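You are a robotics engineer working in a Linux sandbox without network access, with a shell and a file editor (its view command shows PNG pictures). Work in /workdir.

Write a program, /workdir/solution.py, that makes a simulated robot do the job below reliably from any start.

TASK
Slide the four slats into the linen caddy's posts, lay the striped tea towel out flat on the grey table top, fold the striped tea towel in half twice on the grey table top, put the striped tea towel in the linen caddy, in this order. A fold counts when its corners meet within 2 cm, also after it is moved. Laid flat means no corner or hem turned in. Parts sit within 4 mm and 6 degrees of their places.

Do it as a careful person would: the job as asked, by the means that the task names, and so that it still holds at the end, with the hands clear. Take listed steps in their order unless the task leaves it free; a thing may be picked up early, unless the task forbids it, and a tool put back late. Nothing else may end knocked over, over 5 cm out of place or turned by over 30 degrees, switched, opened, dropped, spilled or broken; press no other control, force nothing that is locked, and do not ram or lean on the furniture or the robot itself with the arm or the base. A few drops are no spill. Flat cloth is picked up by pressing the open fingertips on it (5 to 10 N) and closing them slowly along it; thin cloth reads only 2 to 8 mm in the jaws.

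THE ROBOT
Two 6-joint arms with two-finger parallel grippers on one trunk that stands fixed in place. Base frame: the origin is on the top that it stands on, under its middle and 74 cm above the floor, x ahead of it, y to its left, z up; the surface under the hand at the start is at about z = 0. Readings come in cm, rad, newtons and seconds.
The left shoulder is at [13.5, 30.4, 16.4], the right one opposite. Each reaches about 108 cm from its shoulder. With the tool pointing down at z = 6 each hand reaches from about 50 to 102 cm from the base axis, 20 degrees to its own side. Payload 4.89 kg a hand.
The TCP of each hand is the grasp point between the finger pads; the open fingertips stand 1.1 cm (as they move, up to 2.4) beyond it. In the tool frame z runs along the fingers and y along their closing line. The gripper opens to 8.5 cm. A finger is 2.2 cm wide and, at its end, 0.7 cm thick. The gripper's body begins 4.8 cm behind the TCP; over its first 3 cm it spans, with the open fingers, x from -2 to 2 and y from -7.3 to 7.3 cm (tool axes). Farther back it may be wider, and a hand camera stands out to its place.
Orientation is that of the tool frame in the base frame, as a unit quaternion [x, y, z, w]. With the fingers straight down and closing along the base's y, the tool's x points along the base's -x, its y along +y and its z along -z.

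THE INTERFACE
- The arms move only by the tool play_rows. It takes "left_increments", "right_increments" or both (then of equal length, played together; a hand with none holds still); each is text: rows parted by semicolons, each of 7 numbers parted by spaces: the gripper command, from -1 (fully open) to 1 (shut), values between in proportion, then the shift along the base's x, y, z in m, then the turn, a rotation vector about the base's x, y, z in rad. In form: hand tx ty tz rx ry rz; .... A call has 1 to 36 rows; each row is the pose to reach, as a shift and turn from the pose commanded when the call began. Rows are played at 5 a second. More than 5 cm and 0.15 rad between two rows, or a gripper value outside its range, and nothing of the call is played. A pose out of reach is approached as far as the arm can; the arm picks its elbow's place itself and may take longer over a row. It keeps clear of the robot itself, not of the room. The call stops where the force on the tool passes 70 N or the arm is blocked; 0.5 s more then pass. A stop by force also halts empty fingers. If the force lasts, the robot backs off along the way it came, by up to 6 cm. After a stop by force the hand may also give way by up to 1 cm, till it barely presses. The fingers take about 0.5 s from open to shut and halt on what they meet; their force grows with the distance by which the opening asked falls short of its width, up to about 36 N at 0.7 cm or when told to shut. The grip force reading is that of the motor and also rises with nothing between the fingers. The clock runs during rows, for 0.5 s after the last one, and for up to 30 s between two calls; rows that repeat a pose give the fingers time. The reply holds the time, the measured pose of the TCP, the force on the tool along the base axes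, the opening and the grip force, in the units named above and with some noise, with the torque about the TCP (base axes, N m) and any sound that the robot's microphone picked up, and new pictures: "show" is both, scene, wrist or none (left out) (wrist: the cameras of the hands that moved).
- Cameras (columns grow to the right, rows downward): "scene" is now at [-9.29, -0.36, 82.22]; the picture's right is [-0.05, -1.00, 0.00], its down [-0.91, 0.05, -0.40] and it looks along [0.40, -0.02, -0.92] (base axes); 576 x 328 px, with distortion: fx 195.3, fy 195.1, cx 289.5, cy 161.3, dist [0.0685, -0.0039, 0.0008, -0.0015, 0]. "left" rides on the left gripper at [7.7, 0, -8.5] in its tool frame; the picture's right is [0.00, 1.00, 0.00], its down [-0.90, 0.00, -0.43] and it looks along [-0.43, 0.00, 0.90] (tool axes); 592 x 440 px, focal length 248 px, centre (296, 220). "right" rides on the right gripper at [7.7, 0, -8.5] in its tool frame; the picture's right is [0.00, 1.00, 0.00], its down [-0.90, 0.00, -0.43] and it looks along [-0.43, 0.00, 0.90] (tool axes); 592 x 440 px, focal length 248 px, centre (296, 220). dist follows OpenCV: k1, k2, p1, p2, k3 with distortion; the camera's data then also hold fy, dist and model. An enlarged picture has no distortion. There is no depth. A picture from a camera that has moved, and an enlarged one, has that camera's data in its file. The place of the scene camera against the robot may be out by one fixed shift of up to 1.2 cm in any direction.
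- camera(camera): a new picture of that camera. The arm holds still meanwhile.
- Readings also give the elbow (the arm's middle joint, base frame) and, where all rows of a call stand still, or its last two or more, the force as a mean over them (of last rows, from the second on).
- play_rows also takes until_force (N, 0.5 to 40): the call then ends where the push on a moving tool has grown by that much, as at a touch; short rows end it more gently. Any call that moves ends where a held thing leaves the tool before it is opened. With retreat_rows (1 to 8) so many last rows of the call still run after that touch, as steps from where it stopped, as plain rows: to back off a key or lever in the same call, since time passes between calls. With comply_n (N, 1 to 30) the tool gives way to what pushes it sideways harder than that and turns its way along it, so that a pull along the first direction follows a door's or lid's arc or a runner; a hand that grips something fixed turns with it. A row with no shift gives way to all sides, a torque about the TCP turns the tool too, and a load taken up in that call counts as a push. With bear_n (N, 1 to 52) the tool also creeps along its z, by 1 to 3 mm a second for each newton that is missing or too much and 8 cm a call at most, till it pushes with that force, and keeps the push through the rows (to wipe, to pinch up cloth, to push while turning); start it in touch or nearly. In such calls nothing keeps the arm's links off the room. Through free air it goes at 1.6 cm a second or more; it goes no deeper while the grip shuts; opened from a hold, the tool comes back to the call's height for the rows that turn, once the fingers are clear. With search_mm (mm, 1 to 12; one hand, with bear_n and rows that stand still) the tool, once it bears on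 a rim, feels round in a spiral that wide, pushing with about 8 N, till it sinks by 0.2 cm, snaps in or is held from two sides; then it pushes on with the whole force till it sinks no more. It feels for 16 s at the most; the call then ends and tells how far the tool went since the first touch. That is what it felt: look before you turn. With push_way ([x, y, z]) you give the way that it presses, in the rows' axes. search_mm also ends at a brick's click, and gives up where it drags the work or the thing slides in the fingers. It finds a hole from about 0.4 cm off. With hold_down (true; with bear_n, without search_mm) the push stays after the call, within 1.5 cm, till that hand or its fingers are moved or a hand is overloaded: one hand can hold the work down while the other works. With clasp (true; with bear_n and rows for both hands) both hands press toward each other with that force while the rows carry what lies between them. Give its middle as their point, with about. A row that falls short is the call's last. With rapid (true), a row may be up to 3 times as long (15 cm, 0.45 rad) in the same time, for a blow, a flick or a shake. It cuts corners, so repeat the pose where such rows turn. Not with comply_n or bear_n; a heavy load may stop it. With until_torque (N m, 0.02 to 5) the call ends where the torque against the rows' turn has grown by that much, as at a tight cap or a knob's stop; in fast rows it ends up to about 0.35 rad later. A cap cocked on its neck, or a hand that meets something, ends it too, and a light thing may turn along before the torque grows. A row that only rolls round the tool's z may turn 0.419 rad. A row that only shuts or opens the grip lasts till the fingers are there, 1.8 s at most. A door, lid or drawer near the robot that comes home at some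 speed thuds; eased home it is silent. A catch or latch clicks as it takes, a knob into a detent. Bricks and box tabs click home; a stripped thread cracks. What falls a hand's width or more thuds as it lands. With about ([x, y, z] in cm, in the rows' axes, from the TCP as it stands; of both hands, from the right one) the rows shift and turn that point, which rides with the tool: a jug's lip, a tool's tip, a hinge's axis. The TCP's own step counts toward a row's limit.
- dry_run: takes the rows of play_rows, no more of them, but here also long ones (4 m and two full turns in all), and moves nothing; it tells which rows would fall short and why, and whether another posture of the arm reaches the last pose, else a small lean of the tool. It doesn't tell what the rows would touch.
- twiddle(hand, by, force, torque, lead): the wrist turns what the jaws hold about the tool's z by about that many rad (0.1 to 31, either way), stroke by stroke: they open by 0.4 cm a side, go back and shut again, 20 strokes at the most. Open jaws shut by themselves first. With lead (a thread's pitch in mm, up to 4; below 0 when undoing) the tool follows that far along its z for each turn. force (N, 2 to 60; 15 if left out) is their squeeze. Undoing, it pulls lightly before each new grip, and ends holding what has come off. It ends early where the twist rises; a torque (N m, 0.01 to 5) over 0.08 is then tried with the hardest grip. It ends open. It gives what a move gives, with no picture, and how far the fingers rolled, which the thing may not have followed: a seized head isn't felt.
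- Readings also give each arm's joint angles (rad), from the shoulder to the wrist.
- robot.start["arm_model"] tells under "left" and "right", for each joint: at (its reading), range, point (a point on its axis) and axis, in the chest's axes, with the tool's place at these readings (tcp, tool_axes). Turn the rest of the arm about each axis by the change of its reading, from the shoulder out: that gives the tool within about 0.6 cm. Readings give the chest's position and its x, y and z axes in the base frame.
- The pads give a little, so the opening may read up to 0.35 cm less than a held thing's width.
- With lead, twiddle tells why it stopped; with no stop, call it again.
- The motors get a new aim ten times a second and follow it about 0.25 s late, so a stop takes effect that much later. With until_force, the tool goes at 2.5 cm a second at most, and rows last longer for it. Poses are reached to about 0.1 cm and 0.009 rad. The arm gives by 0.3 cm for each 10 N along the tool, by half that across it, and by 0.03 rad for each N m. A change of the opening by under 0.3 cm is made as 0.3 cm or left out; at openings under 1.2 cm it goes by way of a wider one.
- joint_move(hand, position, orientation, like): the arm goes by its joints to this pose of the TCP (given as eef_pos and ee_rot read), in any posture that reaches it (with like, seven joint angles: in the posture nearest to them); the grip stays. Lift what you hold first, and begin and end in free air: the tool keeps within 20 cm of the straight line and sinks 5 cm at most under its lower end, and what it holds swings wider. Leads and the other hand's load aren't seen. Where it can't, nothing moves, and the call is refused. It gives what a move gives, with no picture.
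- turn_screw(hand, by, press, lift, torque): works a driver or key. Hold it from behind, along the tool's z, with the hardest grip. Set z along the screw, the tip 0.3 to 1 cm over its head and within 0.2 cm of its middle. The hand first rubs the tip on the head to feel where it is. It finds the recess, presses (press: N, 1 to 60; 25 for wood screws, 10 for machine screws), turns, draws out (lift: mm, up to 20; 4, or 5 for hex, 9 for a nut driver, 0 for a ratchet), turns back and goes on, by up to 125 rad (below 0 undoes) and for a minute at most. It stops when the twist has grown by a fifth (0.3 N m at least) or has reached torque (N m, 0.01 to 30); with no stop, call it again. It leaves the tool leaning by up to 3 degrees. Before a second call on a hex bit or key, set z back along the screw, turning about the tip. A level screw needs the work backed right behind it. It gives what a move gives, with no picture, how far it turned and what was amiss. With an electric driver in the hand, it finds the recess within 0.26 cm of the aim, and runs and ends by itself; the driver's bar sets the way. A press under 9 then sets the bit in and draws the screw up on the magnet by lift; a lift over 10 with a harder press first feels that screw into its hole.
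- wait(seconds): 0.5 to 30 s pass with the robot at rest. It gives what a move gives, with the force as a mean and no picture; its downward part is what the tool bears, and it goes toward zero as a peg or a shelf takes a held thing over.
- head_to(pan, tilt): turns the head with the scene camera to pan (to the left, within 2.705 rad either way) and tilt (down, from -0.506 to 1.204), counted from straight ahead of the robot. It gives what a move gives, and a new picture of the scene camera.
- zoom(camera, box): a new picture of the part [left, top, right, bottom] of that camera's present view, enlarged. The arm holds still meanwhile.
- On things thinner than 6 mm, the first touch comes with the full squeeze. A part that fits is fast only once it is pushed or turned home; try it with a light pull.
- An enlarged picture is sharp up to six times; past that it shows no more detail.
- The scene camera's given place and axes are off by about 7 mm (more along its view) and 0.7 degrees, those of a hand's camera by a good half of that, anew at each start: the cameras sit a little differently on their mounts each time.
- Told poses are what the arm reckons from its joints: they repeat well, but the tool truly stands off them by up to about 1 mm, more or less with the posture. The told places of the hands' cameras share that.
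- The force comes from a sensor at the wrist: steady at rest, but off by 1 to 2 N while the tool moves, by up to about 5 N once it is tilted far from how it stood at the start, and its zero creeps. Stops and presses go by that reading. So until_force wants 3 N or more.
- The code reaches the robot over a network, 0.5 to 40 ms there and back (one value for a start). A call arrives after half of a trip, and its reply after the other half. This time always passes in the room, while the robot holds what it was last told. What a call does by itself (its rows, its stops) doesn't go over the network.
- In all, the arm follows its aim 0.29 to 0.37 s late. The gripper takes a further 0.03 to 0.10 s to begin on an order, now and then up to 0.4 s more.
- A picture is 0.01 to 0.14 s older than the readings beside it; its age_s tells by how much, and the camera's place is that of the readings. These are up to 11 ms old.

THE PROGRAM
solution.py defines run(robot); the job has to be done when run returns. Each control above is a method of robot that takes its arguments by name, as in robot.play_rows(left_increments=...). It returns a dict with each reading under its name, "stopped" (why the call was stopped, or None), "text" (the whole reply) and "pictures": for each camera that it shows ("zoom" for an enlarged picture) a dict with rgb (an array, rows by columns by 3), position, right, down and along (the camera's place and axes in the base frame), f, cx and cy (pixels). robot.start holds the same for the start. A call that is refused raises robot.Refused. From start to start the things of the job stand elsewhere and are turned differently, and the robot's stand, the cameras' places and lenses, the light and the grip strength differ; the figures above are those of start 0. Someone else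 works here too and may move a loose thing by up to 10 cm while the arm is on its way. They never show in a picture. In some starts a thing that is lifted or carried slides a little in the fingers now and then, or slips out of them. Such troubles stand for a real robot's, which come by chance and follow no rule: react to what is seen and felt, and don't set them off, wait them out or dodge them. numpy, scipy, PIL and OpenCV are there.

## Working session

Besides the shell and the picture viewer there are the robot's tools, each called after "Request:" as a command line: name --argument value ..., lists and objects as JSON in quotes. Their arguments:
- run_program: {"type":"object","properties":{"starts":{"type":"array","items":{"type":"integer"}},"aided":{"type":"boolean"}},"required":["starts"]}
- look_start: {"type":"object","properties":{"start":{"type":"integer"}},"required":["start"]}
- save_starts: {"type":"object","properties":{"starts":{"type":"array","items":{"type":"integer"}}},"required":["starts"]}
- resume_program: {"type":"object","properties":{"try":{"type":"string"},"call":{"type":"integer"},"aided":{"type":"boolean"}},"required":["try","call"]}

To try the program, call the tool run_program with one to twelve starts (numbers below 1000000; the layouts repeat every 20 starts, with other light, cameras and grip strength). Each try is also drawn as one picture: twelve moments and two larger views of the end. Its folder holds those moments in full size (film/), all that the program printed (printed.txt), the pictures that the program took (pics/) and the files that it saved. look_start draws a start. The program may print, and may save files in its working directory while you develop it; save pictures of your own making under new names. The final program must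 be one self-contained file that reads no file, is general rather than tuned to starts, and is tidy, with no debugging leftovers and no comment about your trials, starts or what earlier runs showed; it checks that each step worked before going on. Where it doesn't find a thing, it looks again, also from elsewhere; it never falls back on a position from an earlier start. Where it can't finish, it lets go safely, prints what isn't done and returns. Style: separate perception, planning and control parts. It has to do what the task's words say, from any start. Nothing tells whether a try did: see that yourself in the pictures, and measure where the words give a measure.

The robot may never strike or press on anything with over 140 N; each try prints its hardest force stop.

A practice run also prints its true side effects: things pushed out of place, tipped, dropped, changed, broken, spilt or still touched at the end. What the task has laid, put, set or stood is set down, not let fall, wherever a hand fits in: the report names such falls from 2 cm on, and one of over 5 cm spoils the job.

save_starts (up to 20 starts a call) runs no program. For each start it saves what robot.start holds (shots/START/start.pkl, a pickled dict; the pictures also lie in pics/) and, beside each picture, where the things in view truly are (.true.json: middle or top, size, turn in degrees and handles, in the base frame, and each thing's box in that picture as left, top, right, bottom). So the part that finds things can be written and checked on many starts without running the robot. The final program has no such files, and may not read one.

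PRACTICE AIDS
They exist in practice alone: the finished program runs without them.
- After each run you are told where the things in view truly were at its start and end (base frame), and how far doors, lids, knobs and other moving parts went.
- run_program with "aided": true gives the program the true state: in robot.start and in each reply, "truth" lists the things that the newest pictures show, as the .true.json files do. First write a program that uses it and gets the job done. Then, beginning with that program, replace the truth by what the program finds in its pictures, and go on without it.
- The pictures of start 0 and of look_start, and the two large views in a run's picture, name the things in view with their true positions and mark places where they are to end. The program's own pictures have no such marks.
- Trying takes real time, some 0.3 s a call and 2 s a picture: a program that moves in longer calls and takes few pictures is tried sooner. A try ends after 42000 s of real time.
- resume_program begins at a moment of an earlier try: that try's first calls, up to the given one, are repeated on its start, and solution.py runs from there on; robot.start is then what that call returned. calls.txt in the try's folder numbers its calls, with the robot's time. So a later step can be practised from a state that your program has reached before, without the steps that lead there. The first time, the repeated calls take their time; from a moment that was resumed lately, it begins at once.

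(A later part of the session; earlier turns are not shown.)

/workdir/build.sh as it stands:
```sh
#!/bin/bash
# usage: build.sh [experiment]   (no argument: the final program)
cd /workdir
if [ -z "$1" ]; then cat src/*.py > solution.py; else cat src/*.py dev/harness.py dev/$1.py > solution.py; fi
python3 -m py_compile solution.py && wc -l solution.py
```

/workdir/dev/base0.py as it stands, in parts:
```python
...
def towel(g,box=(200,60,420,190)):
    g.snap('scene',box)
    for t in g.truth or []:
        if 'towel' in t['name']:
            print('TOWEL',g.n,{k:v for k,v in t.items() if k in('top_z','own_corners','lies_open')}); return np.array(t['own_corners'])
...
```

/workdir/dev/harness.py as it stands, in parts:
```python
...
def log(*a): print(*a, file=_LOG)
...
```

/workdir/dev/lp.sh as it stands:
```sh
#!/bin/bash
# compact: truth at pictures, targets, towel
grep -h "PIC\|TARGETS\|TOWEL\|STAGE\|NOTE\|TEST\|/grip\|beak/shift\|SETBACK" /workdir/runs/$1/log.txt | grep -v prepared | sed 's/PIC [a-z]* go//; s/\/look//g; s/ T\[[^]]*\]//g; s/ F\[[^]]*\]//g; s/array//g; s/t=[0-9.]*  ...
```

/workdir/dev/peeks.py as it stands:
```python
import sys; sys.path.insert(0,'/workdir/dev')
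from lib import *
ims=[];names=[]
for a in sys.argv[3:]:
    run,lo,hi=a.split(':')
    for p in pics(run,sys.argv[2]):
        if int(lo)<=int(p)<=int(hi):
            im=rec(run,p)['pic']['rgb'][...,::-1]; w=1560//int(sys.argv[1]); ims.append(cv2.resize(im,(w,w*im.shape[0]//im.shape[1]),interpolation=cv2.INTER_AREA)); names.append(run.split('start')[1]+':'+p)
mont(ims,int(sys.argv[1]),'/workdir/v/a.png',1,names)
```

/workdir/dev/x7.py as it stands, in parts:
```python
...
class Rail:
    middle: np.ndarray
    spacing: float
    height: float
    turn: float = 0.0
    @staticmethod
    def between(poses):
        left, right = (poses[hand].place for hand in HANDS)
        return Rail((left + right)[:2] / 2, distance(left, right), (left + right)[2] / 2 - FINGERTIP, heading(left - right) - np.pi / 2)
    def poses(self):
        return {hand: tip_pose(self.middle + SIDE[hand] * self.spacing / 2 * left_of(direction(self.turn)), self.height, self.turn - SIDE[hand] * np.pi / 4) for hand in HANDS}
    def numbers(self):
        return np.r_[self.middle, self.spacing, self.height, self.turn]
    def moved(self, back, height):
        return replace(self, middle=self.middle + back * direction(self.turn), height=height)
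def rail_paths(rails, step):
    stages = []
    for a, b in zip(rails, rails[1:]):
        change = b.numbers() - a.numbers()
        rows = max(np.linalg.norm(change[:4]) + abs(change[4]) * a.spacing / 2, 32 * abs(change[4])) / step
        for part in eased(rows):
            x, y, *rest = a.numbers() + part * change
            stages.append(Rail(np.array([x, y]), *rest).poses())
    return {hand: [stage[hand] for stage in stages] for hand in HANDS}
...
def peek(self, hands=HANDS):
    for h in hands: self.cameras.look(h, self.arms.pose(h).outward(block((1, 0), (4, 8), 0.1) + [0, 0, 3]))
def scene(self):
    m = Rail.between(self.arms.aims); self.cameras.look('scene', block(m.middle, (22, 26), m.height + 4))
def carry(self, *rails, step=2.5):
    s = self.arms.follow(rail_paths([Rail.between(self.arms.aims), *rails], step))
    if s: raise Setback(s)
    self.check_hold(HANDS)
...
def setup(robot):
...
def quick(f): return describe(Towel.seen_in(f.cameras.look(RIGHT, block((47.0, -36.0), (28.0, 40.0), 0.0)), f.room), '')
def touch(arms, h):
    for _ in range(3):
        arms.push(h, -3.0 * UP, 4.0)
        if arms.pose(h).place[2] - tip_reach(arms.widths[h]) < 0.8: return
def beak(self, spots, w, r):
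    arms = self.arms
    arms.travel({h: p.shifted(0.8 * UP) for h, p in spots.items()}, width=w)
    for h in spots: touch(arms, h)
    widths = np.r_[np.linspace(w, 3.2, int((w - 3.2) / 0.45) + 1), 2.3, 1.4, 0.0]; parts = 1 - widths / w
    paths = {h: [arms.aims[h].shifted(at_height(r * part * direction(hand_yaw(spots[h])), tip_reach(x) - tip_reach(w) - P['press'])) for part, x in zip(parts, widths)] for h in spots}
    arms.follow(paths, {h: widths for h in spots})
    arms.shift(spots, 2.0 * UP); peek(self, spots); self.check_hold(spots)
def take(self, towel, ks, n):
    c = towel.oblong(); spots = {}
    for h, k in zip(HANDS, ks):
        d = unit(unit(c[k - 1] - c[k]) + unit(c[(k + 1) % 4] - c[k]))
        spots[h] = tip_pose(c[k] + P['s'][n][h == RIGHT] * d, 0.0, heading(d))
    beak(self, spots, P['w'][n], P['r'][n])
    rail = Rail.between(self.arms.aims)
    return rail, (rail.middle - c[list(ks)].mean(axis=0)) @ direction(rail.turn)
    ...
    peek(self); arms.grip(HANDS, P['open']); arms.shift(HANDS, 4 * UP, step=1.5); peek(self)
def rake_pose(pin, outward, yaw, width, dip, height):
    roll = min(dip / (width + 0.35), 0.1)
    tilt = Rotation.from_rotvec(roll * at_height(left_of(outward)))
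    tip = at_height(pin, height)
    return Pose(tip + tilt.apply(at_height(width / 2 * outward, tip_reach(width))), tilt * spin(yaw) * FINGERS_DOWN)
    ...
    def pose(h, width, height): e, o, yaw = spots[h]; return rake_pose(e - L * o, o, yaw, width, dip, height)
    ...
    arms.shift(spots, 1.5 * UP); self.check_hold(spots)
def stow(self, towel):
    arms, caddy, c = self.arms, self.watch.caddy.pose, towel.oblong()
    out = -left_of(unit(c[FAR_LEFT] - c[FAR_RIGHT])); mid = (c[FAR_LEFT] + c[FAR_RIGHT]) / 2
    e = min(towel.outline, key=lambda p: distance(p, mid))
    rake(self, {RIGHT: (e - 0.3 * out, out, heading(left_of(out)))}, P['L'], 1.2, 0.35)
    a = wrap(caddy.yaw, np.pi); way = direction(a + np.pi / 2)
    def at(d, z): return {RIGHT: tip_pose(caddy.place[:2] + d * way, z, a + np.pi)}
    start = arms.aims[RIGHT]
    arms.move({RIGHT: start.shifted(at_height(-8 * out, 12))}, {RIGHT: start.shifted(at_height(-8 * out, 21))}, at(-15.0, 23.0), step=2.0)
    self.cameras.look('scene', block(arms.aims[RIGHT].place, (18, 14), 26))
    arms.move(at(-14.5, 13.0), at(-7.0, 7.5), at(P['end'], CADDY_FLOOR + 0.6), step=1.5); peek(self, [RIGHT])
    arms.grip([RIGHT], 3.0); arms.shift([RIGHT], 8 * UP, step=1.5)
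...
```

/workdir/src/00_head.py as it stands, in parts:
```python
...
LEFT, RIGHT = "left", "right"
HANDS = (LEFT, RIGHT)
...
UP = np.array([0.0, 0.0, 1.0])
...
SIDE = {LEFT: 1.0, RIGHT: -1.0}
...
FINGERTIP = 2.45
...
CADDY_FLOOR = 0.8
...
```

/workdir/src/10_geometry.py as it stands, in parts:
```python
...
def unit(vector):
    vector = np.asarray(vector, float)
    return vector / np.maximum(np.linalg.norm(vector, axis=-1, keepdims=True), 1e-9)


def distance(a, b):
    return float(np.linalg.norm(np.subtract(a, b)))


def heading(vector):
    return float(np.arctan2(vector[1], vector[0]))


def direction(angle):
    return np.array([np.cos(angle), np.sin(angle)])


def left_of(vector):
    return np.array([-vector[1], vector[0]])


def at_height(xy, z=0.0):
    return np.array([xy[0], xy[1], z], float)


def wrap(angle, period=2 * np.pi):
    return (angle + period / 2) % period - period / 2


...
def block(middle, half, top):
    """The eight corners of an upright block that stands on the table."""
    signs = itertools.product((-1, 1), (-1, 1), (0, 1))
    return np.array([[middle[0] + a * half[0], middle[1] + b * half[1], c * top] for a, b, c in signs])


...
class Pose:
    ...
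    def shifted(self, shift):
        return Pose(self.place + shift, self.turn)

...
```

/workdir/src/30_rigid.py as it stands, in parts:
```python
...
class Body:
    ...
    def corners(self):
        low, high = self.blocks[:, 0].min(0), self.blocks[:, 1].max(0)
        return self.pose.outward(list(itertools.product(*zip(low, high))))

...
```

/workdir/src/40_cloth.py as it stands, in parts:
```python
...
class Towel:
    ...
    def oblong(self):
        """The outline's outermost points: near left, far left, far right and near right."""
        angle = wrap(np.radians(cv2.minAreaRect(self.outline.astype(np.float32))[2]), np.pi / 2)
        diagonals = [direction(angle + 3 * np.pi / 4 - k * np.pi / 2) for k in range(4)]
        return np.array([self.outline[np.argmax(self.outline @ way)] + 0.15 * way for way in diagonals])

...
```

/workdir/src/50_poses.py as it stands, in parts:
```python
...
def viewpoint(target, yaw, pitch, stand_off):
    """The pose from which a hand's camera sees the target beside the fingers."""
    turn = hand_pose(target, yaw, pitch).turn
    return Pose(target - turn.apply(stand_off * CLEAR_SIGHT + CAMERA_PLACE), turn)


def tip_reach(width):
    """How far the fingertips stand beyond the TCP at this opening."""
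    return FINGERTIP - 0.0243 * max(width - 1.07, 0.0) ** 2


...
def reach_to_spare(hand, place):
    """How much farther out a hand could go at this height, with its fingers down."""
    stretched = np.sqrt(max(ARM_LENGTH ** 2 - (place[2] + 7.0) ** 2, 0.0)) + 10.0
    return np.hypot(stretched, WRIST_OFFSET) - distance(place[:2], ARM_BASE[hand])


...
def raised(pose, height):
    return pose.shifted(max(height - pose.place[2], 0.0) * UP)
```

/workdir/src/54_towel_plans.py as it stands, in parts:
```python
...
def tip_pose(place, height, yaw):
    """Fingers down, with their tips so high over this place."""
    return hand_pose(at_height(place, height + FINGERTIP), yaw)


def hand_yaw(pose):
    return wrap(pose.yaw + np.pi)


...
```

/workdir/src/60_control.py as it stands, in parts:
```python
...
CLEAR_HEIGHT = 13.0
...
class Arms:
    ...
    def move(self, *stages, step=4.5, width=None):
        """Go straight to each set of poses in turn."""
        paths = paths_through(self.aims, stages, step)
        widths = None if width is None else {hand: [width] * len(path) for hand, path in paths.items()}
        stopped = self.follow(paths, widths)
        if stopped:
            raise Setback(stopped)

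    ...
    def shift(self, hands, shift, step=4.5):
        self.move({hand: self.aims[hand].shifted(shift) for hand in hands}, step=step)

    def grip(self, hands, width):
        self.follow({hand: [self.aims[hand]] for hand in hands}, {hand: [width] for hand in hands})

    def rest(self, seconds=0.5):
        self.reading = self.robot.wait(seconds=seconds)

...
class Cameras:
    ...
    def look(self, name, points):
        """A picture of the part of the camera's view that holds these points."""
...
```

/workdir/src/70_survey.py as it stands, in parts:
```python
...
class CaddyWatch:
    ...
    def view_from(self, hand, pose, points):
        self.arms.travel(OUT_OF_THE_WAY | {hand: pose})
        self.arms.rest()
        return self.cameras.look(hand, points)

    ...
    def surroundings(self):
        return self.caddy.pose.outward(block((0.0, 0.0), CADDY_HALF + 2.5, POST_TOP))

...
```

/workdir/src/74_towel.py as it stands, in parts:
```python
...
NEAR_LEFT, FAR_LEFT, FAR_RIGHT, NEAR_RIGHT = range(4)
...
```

View /workdir/v/a.png

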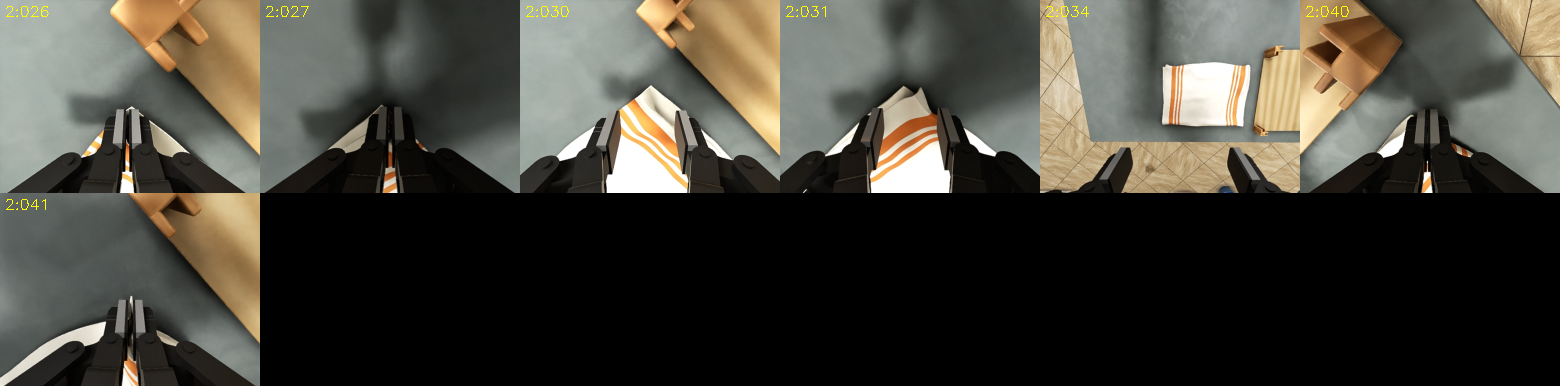

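```bash
cd /workdir && python3 - <<'E'
s=open('/workdir/dev/base8.py').read()
s=s[:s.index("def take(self")]+s[s.index("def rake_pose"):s.index("def stow(self")]
s=s.replace("    turn: float = 0.0\n","    turn: float = 0.0\n    toe: float = np.pi / 2\n")
s=s.replace("return Rail((left + right)[:2] / 2, distance(left, right), (left + right)[2] / 2 - FINGERTIP, heading(left - right) - np.pi / 2)","turn = wrap(heading(left - right) - np.pi / 2)\n        return Rail((left + right)[:2] / 2, distance(left, right), (left + right)[2] / 2 - FINGERTIP, turn, np.mean([abs(wrap(hand_yaw(poses[h]) - turn)) for h in HANDS]))")
s=s.replace("self.turn - SIDE[hand] * np.pi / 4","self.turn - SIDE[hand] * self.toe").replace("self.height, self.turn]","self.height, self.turn, self.toe]").replace("32 * abs(change[4])) / step","32 * np.abs(change[4:]).sum()) / step")
s+='''
def relay(self, towel, ks, toe):
    arms, room, c = self.arms, self.room, towel.oblong(); spots = {}
    for h, k in zip(HANDS, ks):
        d = unit(unit(c[k - 1] - c[k]) + unit(c[(k + 1) % 4] - c[k])); spots[h] = tip_pose(c[k] + 1.6 * d, 0.0, heading(d))
    beak(self, spots, 5.4, 0.6)
    rail = Rail.between(arms.aims); y = room.left - 3.3 - 23.0
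    carry(self, replace(rail, middle=np.array([48.0, y]), height=32.0), Rail(np.array([room.far + 3, y]), 44.0, 31.0, 0.0, toe), step=3.0); arms.rest()
    carry(self, Rail(np.array([room.far, y]), 44.0, 16.0, 0.0, toe), Rail(np.array([30.0, y]), 44.0, 0.4, 0.0, toe)); peek(self)
    arms.grip(HANDS, 3.4); arms.shift(HANDS, 4 * UP, step=1.5); peek(self)
def fold(self, towel, n):
    arms, room, c = self.arms, self.room, towel.oblong()
    size = towel.size(); drop, breadth = (size[1] + size[3]) / 4, (size[0] + size[2]) / 2
    near, far = (c[NEAR_LEFT] + c[NEAR_RIGHT]) / 2, (c[FAR_LEFT] + c[FAR_RIGHT]) / 2
    way = unit(far - near); a = P['aside'][n]; near, far = near + a[1] * way, far - a[0] * way
    while reach_to_spare(LEFT, at_height(far, CLEAR_HEIGHT)) < 0: far = far - 0.2 * way
    rail = Rail((near + far) / 2 + P['off'][n] * left_of(way), distance(near, far), 0.0, heading(way) - np.pi / 2)
    P['press'] = 0.25; beak(self, rail.poses(), P['w'][n], 0.0)
    y = room.left - 3.0 - breadth / 2
    up = replace(rail, middle=np.array([rail.middle[0], max(y - 3, rail.middle[1])]), height=drop + 2.0)
    carry(self, up, step=2.0); scene(self)
    out = Rail(np.array([room.far + 3.0, y]), rail.spacing, drop + 2.0)
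    while reach_to_spare(LEFT, out.poses()[LEFT].place) < 0: out = replace(out, middle=out.middle - [0.5, 0])
    carry(self, replace(out, middle=np.array([50.0, y])), out); arms.rest(); scene(self)
    carry(self, replace(out, middle=out.middle - [2.0, 0], height=drop * 0.4), replace(out, middle=np.array([P['x'][n], y]), height=P['z'][n]), step=2.0)
    peek(self, [LEFT]); arms.grip(HANDS, 3.0)
    if n == 0: arms.shift(HANDS, [-5.0, 0, 0.2], step=1.5)
    self.last = Rail.between(arms.aims); arms.shift(HANDS, 4 * UP, step=1.5); peek(self)
def stow(self, towel):
    arms, caddy = self.arms, self.watch.caddy.pose
    rail = replace(self.last, height=0.8)
    beak(self, rail.poses(), P['w'][2], 0.0)
    goal = Rail(caddy.place[:2], rail.spacing, 0.0, wrap(caddy.yaw, np.pi) - np.pi / 2).moved(-5.5, CADDY_FLOOR + 0.9)
    carry(self, rail.moved(8.0, 12.0), rail.moved(8.0, 22.0), goal.moved(19.0, 22.0)); scene(self)
    carry(self, goal.moved(18.5, 12.0), goal.moved(10.0, 7.0), goal, step=1.5); scene(self)
    arms.grip(HANDS, 2.5); arms.shift(HANDS, 8 * UP, step=1.5); peek(self)
'''
s=s.replace("tip_reach(arms.widths[h]) < 0.8: return","tip_reach(arms.widths[h]) < 1.2: return")
open('/workdir/dev/base9.py','w').write(s)
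E
cat dev/base9.py - > dev/x7.py <<'E'
P = dict(press=0.15, aside=((2.3, 2.3), (2.0, 2.0)), w=(4.6, 4.7, 4.5), off=(0.0, 0.0), z=(0.6, 0.9), x=(36.0, 40.0))
def go(robot):
    f = setup(robot); t = quick(f)
    relay(f, t, (FAR_LEFT, FAR_RIGHT), np.pi / 2 if N % 2 else np.pi / 4); t = f.look(); log('STAGE flat')
    fold(f, t, 0); t = f.look(); log('STAGE fold1')
    fold(f, t, 1); t = f.look(); log('STAGE fold2')
    stow(f, t); f.watch.view_from(RIGHT, viewpoint(f.watch.caddy.pose.place, 0.0, 0.1, 42.0), f.watch.surroundings())
E
./build.sh x7
```

```text
1830 solution.py
```

Request:
resume_program --try "015_start2" --call 80 --aided true

```text
start 2: the program ran to its end; ended at 331 s after 86 calls; force stops 0; side effects: none; picture: runs/045_start2/film.png
truly, at the start (base frame, cm): linen caddy middle [46.8, 7.6, 3.2], turned 90.0 degrees; long green slat middle [46.1, 24.2, 3.3], turned 174.0 degrees; short green slat middle [46.5, 27.6, 3.3], turned 174.0 degrees; short green slat middle [46.9, 30.9, 3.3], turned 174.0 degrees; long green slat middle [47.2, 34.3, 3.3], turned 174.0 degrees; striped tea towel middle [44.3, -27.4, 2.1], its own corners [[32.4, -29.8, 0.1], [35.9, -20.3, 0.1], [41.0, -20.1, 0.1], [53.1, -34.0, 0.1]], 21% lying open; grey table top top [27.0, -11.0, 0.0], turned 90.0 degrees; linen caddy top [46.8, 7.6, 0.8], turned 90.0 degrees; slat rack middle [46.7, 29.3, 1.1], turned 84.0 degrees
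truly, at the end (base frame, cm): linen caddy middle [46.8, 7.6, 3.2], turned 90.0 degrees; long green slat middle [46.1, 24.2, 3.3], turned 174.0 degrees; short green slat middle [46.5, 27.6, 3.3], turned 174.0 degrees; short green slat middle [46.9, 30.9, 3.3], turned 174.0 degrees; long green slat middle [47.2, 34.3, 3.3], turned 174.0 degrees; striped tea towel middle [46.4, 7.6, 1.2], its own corners [[59.5, 1.2, 1.1], [56.9, -1.0, 0.9], [56.7, 0.9, 1.4], [55.6, -1.0, 1.0]], 28% lying open; grey table top top [27.0, -11.0, 0.0], turned 90.0 degrees; linen caddy top [46.8, 7.6, 0.8], turned 90.0 degrees; slat rack middle [46.7, 29.3, 1.1], turned 84.0 degrees
```

Request:
resume_program --try "015_start2" --call 80 --aided true

```text
start 2: the program ran to its end; ended at 356 s after 87 calls; force stops 1, the hardest at 92 N; side effects: none; picture: runs/046_start2/film.png
truly, at the start (base frame, cm): linen caddy middle [46.8, 7.6, 3.2], turned 90.0 degrees; long green slat middle [46.1, 24.2, 3.3], turned 174.0 degrees; short green slat middle [46.5, 27.6, 3.3], turned 174.0 degrees; short green slat middle [46.9, 30.9, 3.3], turned 174.0 degrees; long green slat middle [47.2, 34.3, 3.3], turned 174.0 degrees; striped tea towel middle [44.3, -27.4, 2.1], its own corners [[32.4, -29.8, 0.1], [35.9, -20.3, 0.1], [41.0, -20.1, 0.1], [53.1, -34.0, 0.1]], 21% lying open; grey table top top [27.0, -11.0, 0.0], turned 90.0 degrees; linen caddy top [46.8, 7.6, 0.8], turned 90.0 degrees; slat rack middle [46.7, 29.3, 1.1], turned 84.0 degrees
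truly, at the end (base frame, cm): linen caddy middle [46.8, 7.7, 3.2], turned 90.0 degrees; long green slat middle [46.1, 24.2, 3.3], turned 174.0 degrees; short green slat middle [46.5, 27.6, 3.3], turned 174.0 degrees; short green slat middle [46.9, 30.9, 3.3], turned 174.0 degrees; long green slat middle [47.2, 34.3, 3.3], turned 174.0 degrees; striped tea towel middle [46.8, 8.1, 1.2], its own corners [[59.7, 1.4, 1.5], [58.6, 2.0, 0.9], [58.6, 4.5, 1.3], [54.5, -2.6, 0.9]], 29% lying open; grey table top top [27.0, -11.0, 0.0], turned 90.0 degrees; linen caddy top [46.8, 7.7, 0.8], turned 90.0 degrees; slat rack middle [46.7, 29.3, 1.1], turned 84.0 degrees
```

```bash
cd /workdir; for r in $(ls runs | tail -2); do dev/lp.sh $r 140 | grep -v "TARGETS\|/grip" | tail -n +4; done; python3 dev/peeks.py 8 go $(ls runs | tail -2 | sed 's/$/:16:199/')
```

```text
#11 /relay/beak/peek ([[59.6, -54.2, 4.3], [30.1, -53.6, 0.1], [33.5, -7.7, 0.1], [61.1, -10.9, 2.1]], 0.93, 4.3)
#16 /relay/peek ([[30.0, -53.5, 2.7], [54.9, -54.5, 1.7], [58.0, -8.8, 1.1], [30.1, -8.7, 0.5]], 0.88, 2.7)
#20 /relay/peek ([[25.0, -51.8, 1.0], [55.0, -54.5, 1.6], [58.1, -8.9, 1.1], [28.0, -8.8, 1.6]], 0.96, 2.7)
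TOWEL  area 1.03 size [31.19 46.68 31.08 44.04] uneven 2.2 oblong [[27.5, -8.2], [58.7, -8.4], [55.7, -55.0], [24.7, -52.1]]
STAGE flat
  NOTE right hand out of reach, approached as far as the arm can: row 5 (row 5: the arm would meet the robot's body; short by 0.4 cm and 0.0
#29 /fold/beak/shift/move | l [55.02, -31.68, 4.37] y177.1 op0.21 | r [28.41, -30.26, 4.34] y-3.0 op0.24 
#30 /fold/beak/peek ([[26.0, -52.3, 0.8], [56.4, -52.7, 1.5], [57.6, -10.8, 1.2], [27.5, -11.3, 1.7]], 0.91, 3.6)
#33 /fold/scene ([[27.4, -27.1, 2.1], [57.7, -27.5, 3.5], [56.5, -24.5, 3.5], [27.7, -22.4, 5.6]], 0.08, 26.3)
#36 /fold/scene ([[71.8, -37.0, 2.0], [71.9, -6.6, 3.6], [69.6, -8.1, 3.4], [67.5, -37.4, 5.6]], 0.08, 26.2)
#38 /fold/peek ([[58.8, -37.0, 0.7], [57.3, -6.3, 1.3], [57.1, -7.8, 0.1], [54.6, -39.2, 0.1]], 0.5, 2.2)
#42 /fold/peek ([[58.7, -37.1, 0.7], [57.3, -6.4, 1.3], [57.1, -7.8, 0.1], [54.6, -39.2, 0.1]], 0.52, 1.7)
TOWEL  area 0.56 size [23.41 31.58 24.77 31.57] uneven 2.0 oblong [[34.4, -5.4], [57.8, -5.7], [59.0, -37.2], [34.2, -37.0]]
STAGE fold1
#51 /fold/beak/shift/move | l [56.55, -21.49, 4.52] y179.5 op0.49 | r [36.33, -21.23, 4.34] y-1.0 op0.38 
#52 /fold/beak/peek ([[58.7, -35.0, 0.7], [57.4, -8.0, 1.4], [57.2, -9.4, 0.1], [54.8, -37.2, 0.1]], 0.46, 3.9)
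#55 /fold/scene ([[58.6, -22.9, 4.1], [57.3, -18.9, 4.2], [57.0, -21.4, 5.5], [55.0, -20.8, 1.9]], 0.07, 19.3)
#58 /fold/scene ([[71.5, -7.1, 4.0], [68.2, -8.6, 3.9], [70.2, -8.9, 5.4], [69.2, -10.9, 1.8]], 0.07, 19.3)
#60 /fold/peek ([[53.9, -6.8, 0.9], [53.9, -8.4, 0.1], [52.4, -8.9, 0.3], [56.2, -10.8, 0.1]], 0.27, 2.6)
#63 /fold/peek ([[53.9, -6.8, 0.9], [53.9, -8.4, 0.1], [52.4, -8.9, 0.3], [56.2, -10.8, 0.1]], 0.28, 1.9)
TOWEL  area 0.30 size [15.44 24.82 15.6  23.07] uneven 2.0 oblong [[38.9, -8.1], [54.3, -6.3], [54.5, -31.2], [38.9, -31.2]]
STAGE fold2
#72 /stow/beak/shift/move | l [40.17, -9.4, 4.74] y-89.7 op0.53 | r [39.96, -29.3, 4.46] y89.4 op0.49 
#73 /stow/beak/peek ([[51.8, -6.8, 0.7], [52.8, -8.5, 0.1], [51.3, -9.0, 0.4], [53.9, -10.5, 0.1]], 0.25, 4.3)
#77 /stow/scene ([[59.2, -7.7, 10.1], [57.4, -4.9, 7.7], [57.0, -7.3, 9.7], [56.0, -6.5, 8.0]], 0.08, 24.2)
#79 /stow/scene ([[59.4, 1.3, 1.1], [56.9, -1.0, 0.9], [56.7, 0.9, 1.4], [55.6, -1.1, 1.0]], 0.25, 4.1)
#82 /stow/peek ([[59.5, 1.2, 1.1], [56.9, -1.0, 0.9], [56.7, 0.9, 1.4], [55.6, -1.0, 1.0]], 0.28, 3.4)
#11 /relay/beak/peek ([[59.6, -54.2, 4.3], [30.1, -53.6, 0.1], [33.5, -7.7, 0.1], [61.1, -11.0, 2.1]], 0.93, 4.3)
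#16 /relay/peek ([[29.4, -53.1, 2.7], [54.8, -54.9, 1.7], [58.2, -9.3, 1.2], [30.2, -8.8, 0.6]], 0.85, 2.7)
#20 /relay/peek ([[30.4, -50.3, 4.2], [54.6, -54.8, 1.7], [58.2, -9.3, 1.2], [28.5, -8.3, 1.6]], 0.96, 4.2)
#24 /overview ([[30.3, -50.3, 4.2], [54.6, -54.8, 1.7], [58.2, -9.3, 1.2], [28.5, -8.3, 1.6]], 0.96, 4.2)
TOWEL  area 1.04 size [30.67 46.83 27.94 43.07] uneven 2.0 oblong [[28.1, -7.7], [58.7, -8.7], [55.1, -55.4], [27.6, -50.8]]
STAGE flat
  NOTE stops so far: 1, the hardest at 92 N
#29 /fold/beak/shift/move | l [54.65, -31.9, 4.59] y174.6 op0.24 | r [30.24, -29.43, 4.56] y-5.8 op0.24 
  NOTE stops so far: 1, the hardest at 92 N
#30 /fold/beak/peek ([[25.6, -51.8, 0.8], [55.8, -52.9, 1.7], [57.9, -11.1, 1.3], [27.8, -10.5, 1.6]], 0.9, 3.6)
  NOTE stops so far: 1, the hardest at 92 N
#33 /fold/scene ([[27.9, -26.7, 1.5], [57.9, -26.9, 3.2], [55.9, -24.6, 3.1], [27.3, -22.0, 5.2]], 0.08, 25.9)
  NOTE stops so far: 1, the hardest at 92 N
#37 /fold/scene ([[72.2, -35.9, 1.3], [71.7, -6.0, 3.3], [69.5, -8.5, 3.0], [67.5, -37.5, 5.4]], 0.08, 25.9)
  NOTE stops so far: 1, the hardest at 92 N
#39 /fold/peek ([[59.1, -36.4, 0.5], [57.1, -5.8, 1.3], [57.1, -8.1, 0.1], [54.4, -39.2, 0.2]], 0.5, 2.1)
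  NOTE stops so far: 1, the hardest at 92 N
#43 /fold/peek ([[59.1, -36.4, 0.5], [57.1, -5.9, 1.3], [57.1, -8.1, 0.1], [54.4, -39.2, 0.2]], 0.53, 1.6)
  NOTE stops so far: 1, the hardest at 92 N
#47 /overview ([[59.1, -36.4, 0.5], [57.1, -5.9, 1.3], [57.1, -8.1, 0.1], [54.4, -39.2, 0.2]], 0.53, 1.6)
TOWEL  area 0.57 size [23.16 31.56 24.78 31.53] uneven 2.6 oblong [[34.4, -5.6], [57.5, -5.1], [59.3, -36.6], [34.5, -37.1]]
STAGE fold1
  NOTE stops so far: 1, the hardest at 92 N
#52 /fold/beak/shift/move | l [56.35, -20.93, 4.5] y-178.7 op0.49 | r [36.43, -21.26, 4.82] y1.3 op0.38 
  NOTE stops so far: 1, the hardest at 92 N
#53 /fold/beak/peek ([[58.7, -34.4, 0.5], [58.2, -8.8, 1.3], [57.9, -11.0, 0.1], [53.6, -37.6, 0.1]], 0.46, 4.1)
  NOTE stops so far: 1, the hardest at 92 N
#56 /fold/scene ([[58.5, -22.7, 4.2], [58.4, -19.8, 5.4], [57.8, -21.8, 7.3], [53.6, -20.8, 0.6]], 0.07, 19.4)
  NOTE stops so far: 1, the hardest at 92 N
#59 /fold/scene ([[71.2, -6.9, 4.2], [68.2, -7.4, 5.4], [70.3, -8.0, 7.2], [69.3, -12.1, 0.5]], 0.07, 19.3)
  NOTE stops so far: 1, the hardest at 92 N
#61 /fold/peek ([[53.7, -6.7, 0.3], [52.2, -7.3, 0.1], [50.4, -8.0, 0.6], [57.2, -11.9, 0.1]], 0.28, 2.6)
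  NOTE stops so far: 1, the hardest at 92 N
#64 /fold/peek ([[53.7, -6.7, 0.2], [52.2, -7.3, 0.1], [50.4, -8.0, 0.6], [57.2, -11.9, 0.1]], 0.29, 2.0)
  NOTE stops so far: 1, the hardest at 92 N
#68 /overview ([[53.7, -6.7, 0.2], [52.2, -7.3, 0.1], [50.4, -8.0, 0.6], [57.2, -11.9, 0.1]], 0.29, 2.0)
TOWEL  area 0.31 size [15.38 24.82 15.48 23.37] uneven 3.3 oblong [[38.6, -7.8], [53.9, -6.6], [54.7, -31.4], [39.2, -31.2]]
STAGE fold2
  NOTE stops so far: 1, the hardest at 92 N
#73 /stow/beak/shift/move | l [40.04, -9.32, 4.7] y-89.8 op0.45 | r [40.02, -29.17, 4.49] y90.0 op0.66 
  NOTE stops so far: 1, the hardest at 92 N
#74 /stow/beak/peek ([[52.0, -6.9, 0.5], [50.8, -7.3, 0.1], [48.7, -7.9, 0.5], [55.5, -12.3, 0.1]], 0.24, 4.9)
#75 /stow/beak/peek ([[52.0, -6.9, 0.5], [50.8, -7.3, 0.1], [48.7, -7.9, 0.5], [55.5, -12.3, 0.1]], 0.24, 5.0)
  NOTE stops so far: 1, the hardest at 92 N
#78 /stow/scene ([[59.5, -7.1, 9.9], [58.5, -4.7, 9.4], [58.4, -6.5, 12.1], [54.2, -5.1, 5.9]], 0.07, 24.7)
  NOTE stops so far: 1, the hardest at 92 N
#80 /stow/scene ([[59.4, 0.8, 1.5], [58.4, 1.4, 0.9], [58.5, 4.0, 1.2], [54.2, -3.0, 0.9]], 0.26, 4.7)
  NOTE stops so far: 1, the hardest at 92 N
#83 /stow/peek ([[59.7, 1.4, 1.5], [58.6, 2.0, 0.9], [58.6, 4.5, 1.3], [54.5, -2.6, 0.9]], 0.29, 2.9)
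  NOTE stops so far: 1, the hardest at 92 N
#87 /view_from ([[59.7, 1.4, 1.5], [58.6, 2.0, 0.9], [58.6, 4.5, 1.3], [54.5, -2.6, 0.9]], 0.29, 2.9)
```

View /workdir/v/a.png

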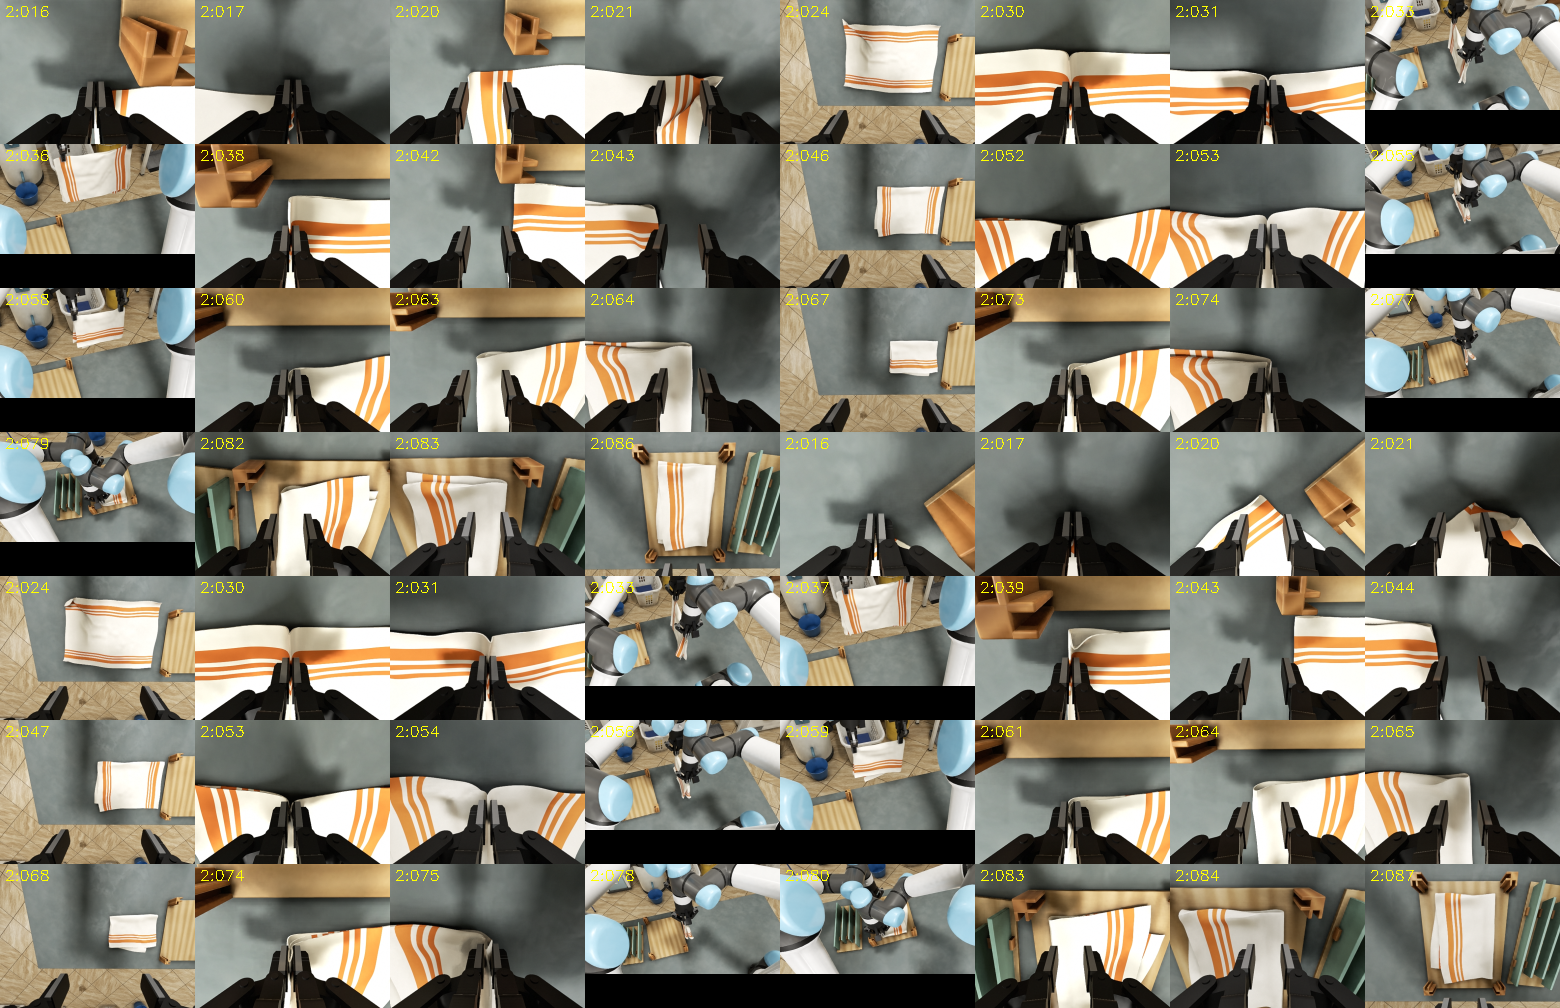

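```bash
cd /workdir && sed -i 's/| grep -v prepared |/| grep -v "prepared\\|stops so far" |/' dev/lp.sh && python3 - <<'E'
s=open('/workdir/dev/base9.py').read()
s=s[:s.index("def fold(self")]
s+='''
def side_middle(towel, a, b):
    """The point halfway along the outline between two of its corners."""
    o = towel.outline; i, j = (int(np.argmin(np.linalg.norm(o - p, axis=1))) for p in (a, b)); n = len(o)
    return o[(i + int(round(wrap(j - i, n) / 2))) % n]
def foldB1(self, towel):
    arms, room, c = self.arms, self.room, towel.oblong()
    left, right = side_middle(towel, c[NEAR_LEFT], c[FAR_LEFT]), side_middle(towel, c[NEAR_RIGHT], c[FAR_RIGHT])
    log('TEST', left, (c[NEAR_LEFT] + c[FAR_LEFT]) / 2, right, (c[NEAR_RIGHT] + c[FAR_RIGHT]) / 2)
    rail = Rail((left + right) / 2, distance(left, right) - 2 * P['aside1'], 0.0, heading(left - right) - np.pi / 2)
    beak(self, rail.poses(), P['w'][0], 0.0)
    y = room.left - 4.0 - 23.0
    out = Rail(np.array([room.far + 3.0, y]), rail.spacing, 18.0)
    carry(self, replace(rail, height=18.0), out); arms.rest(); scene(self)
    carry(self, out.moved(-2.0, 6.0), replace(out, middle=np.array([42.0, y]), height=0.6), step=2.0)
    arms.grip(HANDS, 3.0); arms.shift(HANDS, [-5.0, 0, 0.2], step=1.5); arms.shift(HANDS, 4 * UP, step=1.5)
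def foldB2(self, towel):
    arms, room, c = self.arms, self.room, towel.oblong()
    near, far = side_middle(towel, c[NEAR_LEFT], c[NEAR_RIGHT]), side_middle(towel, c[FAR_LEFT], c[FAR_RIGHT])
    way = unit(far - near); spot = far - P['aside2'] * way + P['off'] * left_of(way)
    beak(self, {RIGHT: tip_pose(spot, 0.0, heading(way))}, P['w'][1], 0.0)
    def at(x, z): return {RIGHT: tip_pose([x, -25.0], z, np.pi / 2)}
    def see(): self.cameras.look('scene', block(arms.aims[RIGHT].place, (18, 18), 26))
    arms.move({RIGHT: raised(arms.aims[RIGHT], 28.0)}, step=2.0); see()
    arms.move(at(room.far + 4, 25.0), step=2.5); arms.rest(); see()
    arms.move(at(room.far + 2, 9.0), at(38.0, 0.9), step=2.0); peek(self, [RIGHT])
    arms.grip([RIGHT], 3.0); arms.shift([RIGHT], 4 * UP, step=1.5); peek(self, [RIGHT])
def stowB(self, towel):
    arms, caddy = self.arms, self.watch.caddy.pose
    beak(self, {RIGHT: tip_pose([38.0, -25.0], 0.8, np.pi / 2)}, P['w'][2], 0.0)
    a = wrap(caddy.yaw, np.pi)
    def at(d, z): return {RIGHT: tip_pose(caddy.place[:2] + d * direction(a), z, a + np.pi / 2)}
    start = arms.aims[RIGHT]
    arms.move({RIGHT: start.shifted([10, 0, 16])}, {RIGHT: start.shifted([10, 0, 28])}, at(18.0, 30.0), step=2.0)
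    self.cameras.look('scene', block(arms.aims[RIGHT].place, (18, 18), 30))
    arms.move(at(17.5, 16.0), at(8.0, 8.0), at(-7.0, 5.0), at(-9.7, CADDY_FLOOR + 0.9), step=1.8); peek(self, [RIGHT])
    arms.grip([RIGHT], 2.0); arms.shift([RIGHT], 8 * UP, step=1.5)
'''
open('/workdir/dev/base10.py','w').write(s)
E
cat dev/base10.py - > dev/x7.py <<'E'
P = dict(press=0.22, aside1=2.2, aside2=7.5, w=(4.6, 4.7, 4.0), off=0.0)
def go(robot):
    f = setup(robot); t = quick(f)
    foldB1(f, t); t = f.look(); log('STAGE fold1')
    foldB2(f, t); t = f.look(); log('STAGE fold2')
    stowB(f, t); f.watch.view_from(RIGHT, viewpoint(f.watch.caddy.pose.place, 0.0, 0.1, 42.0), f.watch.surroundings())
E
./build.sh x7
```

```text
1840 solution.py
```

Request:
resume_program --try "015_start2" --call 80 --aided true

```text
start 2: the program ran to its end; ended at 281 s after 56 calls; force stops 0; side effects: none; picture: runs/047_start2/film.png
truly, at the start (base frame, cm): linen caddy middle [46.8, 7.6, 3.2], turned 90.0 degrees; long green slat middle [46.1, 24.2, 3.3], turned 174.0 degrees; short green slat middle [46.5, 27.6, 3.3], turned 174.0 degrees; short green slat middle [46.9, 30.9, 3.3], turned 174.0 degrees; long green slat middle [47.2, 34.3, 3.3], turned 174.0 degrees; striped tea towel middle [44.3, -27.4, 2.1], its own corners [[32.4, -29.8, 0.1], [35.9, -20.3, 0.1], [41.0, -20.1, 0.1], [53.1, -34.0, 0.1]], 21% lying open; grey table top top [27.0, -11.0, 0.0], turned 90.0 degrees; linen caddy top [46.8, 7.6, 0.8], turned 90.0 degrees; slat rack middle [46.7, 29.3, 1.1], turned 84.0 degrees
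truly, at the end (base frame, cm): linen caddy middle [46.8, 7.6, 3.2], turned 90.0 degrees; long green slat middle [46.1, 24.2, 3.3], turned 174.0 degrees; short green slat middle [46.5, 27.6, 3.3], turned 174.0 degrees; short green slat middle [46.9, 30.9, 3.3], turned 174.0 degrees; long green slat middle [47.2, 34.3, 3.3], turned 174.0 degrees; striped tea towel middle [46.2, 6.8, 1.3], its own corners [[56.6, 16.8, 0.9], [57.6, 15.1, 0.9], [55.4, 11.8, 1.0], [56.4, 12.3, 0.9]], 29% lying open; grey table top top [27.0, -11.0, 0.0], turned 90.0 degrees; linen caddy top [46.8, 7.6, 0.8], turned 90.0 degrees; slat rack middle [46.7, 29.3, 1.1], turned 84.0 degrees
```

Request:
resume_program --try "015_start1" --call 92 --aided true

```text
start 1: the program ran to its end; ended at 294 s after 56 calls; force stops 0; side effects: none; picture: runs/048_start1/film.png
truly, at the start (base frame, cm): linen caddy middle [46.4, 8.1, 3.2], turned 91.0 degrees; long green slat middle [46.7, 23.8, 3.3], turned -177.0 degrees; short green slat middle [46.6, 27.2, 3.3], turned -177.0 degrees; short green slat middle [46.4, 30.5, 3.3], turned -177.0 degrees; long green slat middle [46.2, 33.9, 3.3], turned -177.0 degrees; striped tea towel middle [44.3, -27.4, 2.1], its own corners [[32.4, -29.8, 0.1], [35.9, -20.3, 0.1], [41.0, -20.1, 0.1], [53.1, -34.0, 0.1]], 21% lying open; grey table top top [27.0, -11.0, 0.0], turned 90.0 degrees; linen caddy top [46.4, 8.1, 0.8], turned 91.0 degrees; slat rack middle [46.5, 28.9, 1.1], turned 93.0 degrees
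truly, at the end (base frame, cm): linen caddy middle [46.4, 8.1, 3.2], turned 91.0 degrees; long green slat middle [46.7, 23.8, 3.3], turned -177.0 degrees; short green slat middle [46.6, 27.2, 3.3], turned -177.0 degrees; short green slat middle [46.4, 30.5, 3.3], turned -177.0 degrees; long green slat middle [46.2, 33.9, 3.3], turned -177.0 degrees; striped tea towel middle [45.0, 7.3, 1.6], its own corners [[56.8, 13.5, 1.1], [55.7, 13.0, 3.4], [51.9, 13.9, 1.4], [52.1, 12.8, 1.7]], 27% lying open; grey table top top [27.0, -11.0, 0.0], turned 90.0 degrees; linen caddy top [46.4, 8.1, 0.8], turned 91.0 degrees; slat rack middle [46.5, 28.9, 1.1], turned 93.0 degrees
```

```bash
cd /workdir; for r in $(ls runs | tail -2); do dev/lp.sh $r 140 | grep -v "TARGETS\|/grip"; done; python3 dev/peeks.py 7 go $(ls runs | tail -2 | sed 's/$/:5:199/')
```

```text
#5 /quick ([[60.2, -54.8, 0.1], [30.4, -53.8, 0.1], [31.8, -7.9, 0.1], [62.6, -9.5, 0.2]], 1.0, 1.2)
TOWEL  area 1.07 size [30.94 45.79 29.85 46.38] uneven 1.3 oblong [[31.9, -7.6], [62.8, -9.3], [60.3, -55.0], [30.5, -54.0]]
TEST [47.29 -7.5 ] [47.37 -8.46] [ 45.35 -53.55] [ 45.39 -54.5 ]
#10 /foldB1/beak/shift/move | l [47.23, -9.73, 4.44] y-92.3 op0.28 | r [45.46, -51.34, 4.38] y87.4 op0.24 
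#11 /foldB1/beak/peek ([[58.6, -55.0, 0.1], [31.6, -53.7, 0.1], [33.8, -7.8, 0.1], [61.2, -9.4, 0.2]], 0.91, 3.5)
#15 /foldB1/scene ([[71.2, -55.3, 4.5], [70.7, -54.8, 4.3], [70.4, -9.0, 4.3], [70.7, -9.5, 3.7]], 0.11, 19.5)
#22 /overview ([[55.8, -55.1, 0.7], [56.1, -54.8, 0.7], [55.9, -9.0, 0.5], [56.4, -9.6, 0.6]], 0.53, 1.6)
TOWEL  area 0.56 size [15.72 46.48 15.68 46.34] uneven 1.4 oblong [[40.8, -7.9], [56.5, -8.9], [56.2, -55.4], [40.6, -54.3]]
STAGE fold1
#26 /foldB2/beak/shift/move | r [50.17, -31.68, 4.42] y-4.1 op0.38 
#27 /foldB2/beak/peek ([[55.9, -53.2, 0.7], [56.2, -53.0, 0.7], [56.2, -10.9, 0.5], [56.6, -11.5, 0.6]], 0.47, 5.2)
#29 /foldB2/see ([[58.2, -34.2, 4.8], [55.2, -33.0, 3.3], [52.1, -29.6, 3.5], [54.0, -28.3, 5.0]], 0.07, 27.2)
#32 /foldB2/see ([[75.2, -17.7, 4.1], [72.6, -20.0, 2.7], [68.7, -22.8, 3.0], [67.8, -21.1, 4.5]], 0.07, 26.5)
#34 /foldB2/peek ([[59.9, -18.1, 0.1], [59.7, -18.5, 0.1], [59.2, -21.7, 0.1], [58.0, -20.5, 0.1]], 0.27, 4.4)
#37 /foldB2/peek ([[59.7, -18.1, 0.1], [59.5, -18.5, 0.1], [59.0, -21.7, 0.1], [57.8, -20.6, 0.1]], 0.28, 3.3)
TOWEL  area 0.30 size [23.41 18.53 21.74 14.4 ] uneven 1.3 oblong [[36.5, -18.6], [59.9, -17.9], [58.0, -36.3], [36.5, -33.0]]
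STAGE fold2
#44 /stowB/beak/shift/move | r [38.0, -24.96, 4.62] y89.9 op0.32 
#45 /stowB/beak/peek ([[57.5, -17.2, 0.1], [58.2, -18.2, 0.5], [57.9, -21.3, 0.1], [56.6, -20.2, 0.1]], 0.27, 4.9)
#48 /stowB ([[67.7, 16.2, 10.5], [65.5, 15.0, 9.1], [63.3, 13.0, 9.2], [62.8, 12.8, 9.4]], 0.06, 32.3)
#51 /stowB/peek ([[56.6, 16.8, 0.9], [57.6, 15.1, 0.9], [55.4, 11.8, 1.0], [56.4, 12.3, 0.9]], 0.27, 4.8)
#56 /view_from ([[56.6, 16.8, 0.9], [57.6, 15.1, 0.9], [55.4, 11.8, 1.0], [56.4, 12.3, 0.9]], 0.29, 3.4)
#5 /quick ([[30.5, -52.8, 1.6], [60.6, -53.3, 1.2], [60.6, -7.5, 0.1], [30.2, -8.7, 1.9]], 0.99, 1.9)
TOWEL  area 1.07 size [31.07 46.39 31.03 45.43] uneven 1.5 oblong [[29.6, -8.0], [60.7, -7.5], [61.1, -53.9], [30.1, -53.4]]
TEST [44.97 -7.05] [45.17 -7.73] [ 45.49 -52.5 ] [ 45.62 -53.63]
#10 /foldB1/beak/shift/move | l [45.02, -9.24, 4.4] y-89.0 op0.27 | r [45.39, -50.35, 4.39] y90.5 op0.24 
#11 /foldB1/beak/peek ([[32.6, -53.6, 1.5], [59.1, -53.2, 1.2], [58.8, -7.4, 0.1], [31.9, -8.4, 1.9]], 0.91, 3.4)
#12 /foldB1/beak/peek ([[32.6, -53.7, 1.5], [59.1, -53.2, 1.2], [58.8, -7.4, 0.1], [31.9, -8.4, 1.9]], 0.91, 3.4)
#15 /foldB1/scene ([[68.1, -54.4, 5.1], [71.3, -54.3, 4.0], [69.8, -9.5, 4.0], [68.3, -9.5, 4.7]], 0.13, 19.5)
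#22 /overview ([[55.5, -54.9, 0.1], [55.8, -54.3, 1.7], [56.1, -8.9, 0.1], [56.2, -9.1, 0.1]], 0.52, 1.7)
TOWEL  area 0.55 size [15.71 46.34 15.95 45.66] uneven 1.7 oblong [[40.6, -8.0], [56.3, -8.8], [56.3, -55.1], [40.4, -53.6]]
STAGE fold1
#26 /foldB2/beak/shift/move | r [50.51, -31.54, 4.43] y-4.4 op0.24 
#27 /foldB2/beak/peek ([[55.7, -53.4, 0.1], [56.1, -52.7, 1.6], [56.6, -11.7, 0.2], [56.5, -11.3, 0.1]], 0.47, 4.3)
#29 /foldB2/see ([[54.1, -31.7, 3.1], [56.5, -33.6, 4.3], [52.5, -27.9, 4.7], [51.6, -27.7, 4.1]], 0.08, 27.4)
#32 /foldB2/see ([[70.8, -20.2, 2.6], [73.3, -18.6, 3.9], [66.9, -23.5, 4.2], [66.7, -24.5, 3.6]], 0.07, 26.8)
#34 /foldB2/peek ([[59.6, -20.7, 0.1], [58.5, -19.8, 1.4], [51.2, -25.8, 0.1], [54.8, -22.1, 0.6]], 0.25, 3.3)
#37 /foldB2/peek ([[60.1, -20.6, 0.1], [59.1, -19.8, 1.3], [51.2, -25.7, 0.1], [55.2, -22.1, 0.3]], 0.26, 2.9)
TOWEL  area 0.28 size [23.3  16.18 21.61 15.59] uneven 0.9 oblong [[36.4, -17.4], [59.6, -19.6], [57.9, -35.7], [36.4, -33.0]]
STAGE fold2
#44 /stowB/beak/shift/move | r [38.03, -25.0, 4.56] y89.7 op0.44 
#45 /stowB/beak/peek ([[58.0, -20.6, 0.1], [57.1, -19.9, 1.5], [50.3, -25.7, 0.1], [54.0, -22.0, 0.6]], 0.24, 4.6)
#48 /stowB ([[65.5, 12.3, 8.9], [67.6, 12.9, 10.7], [63.3, 14.3, 11.3], [65.0, 13.2, 12.3]], 0.08, 32.3)
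#51 /stowB/peek ([[56.6, 13.5, 1.3], [55.4, 12.9, 3.5], [51.7, 13.8, 1.4], [51.9, 12.7, 1.7]], 0.26, 4.6)
#56 /view_from ([[56.8, 13.5, 1.1], [55.7, 13.0, 3.4], [51.9, 13.9, 1.4], [52.1, 12.8, 1.7]], 0.27, 3.5)
```

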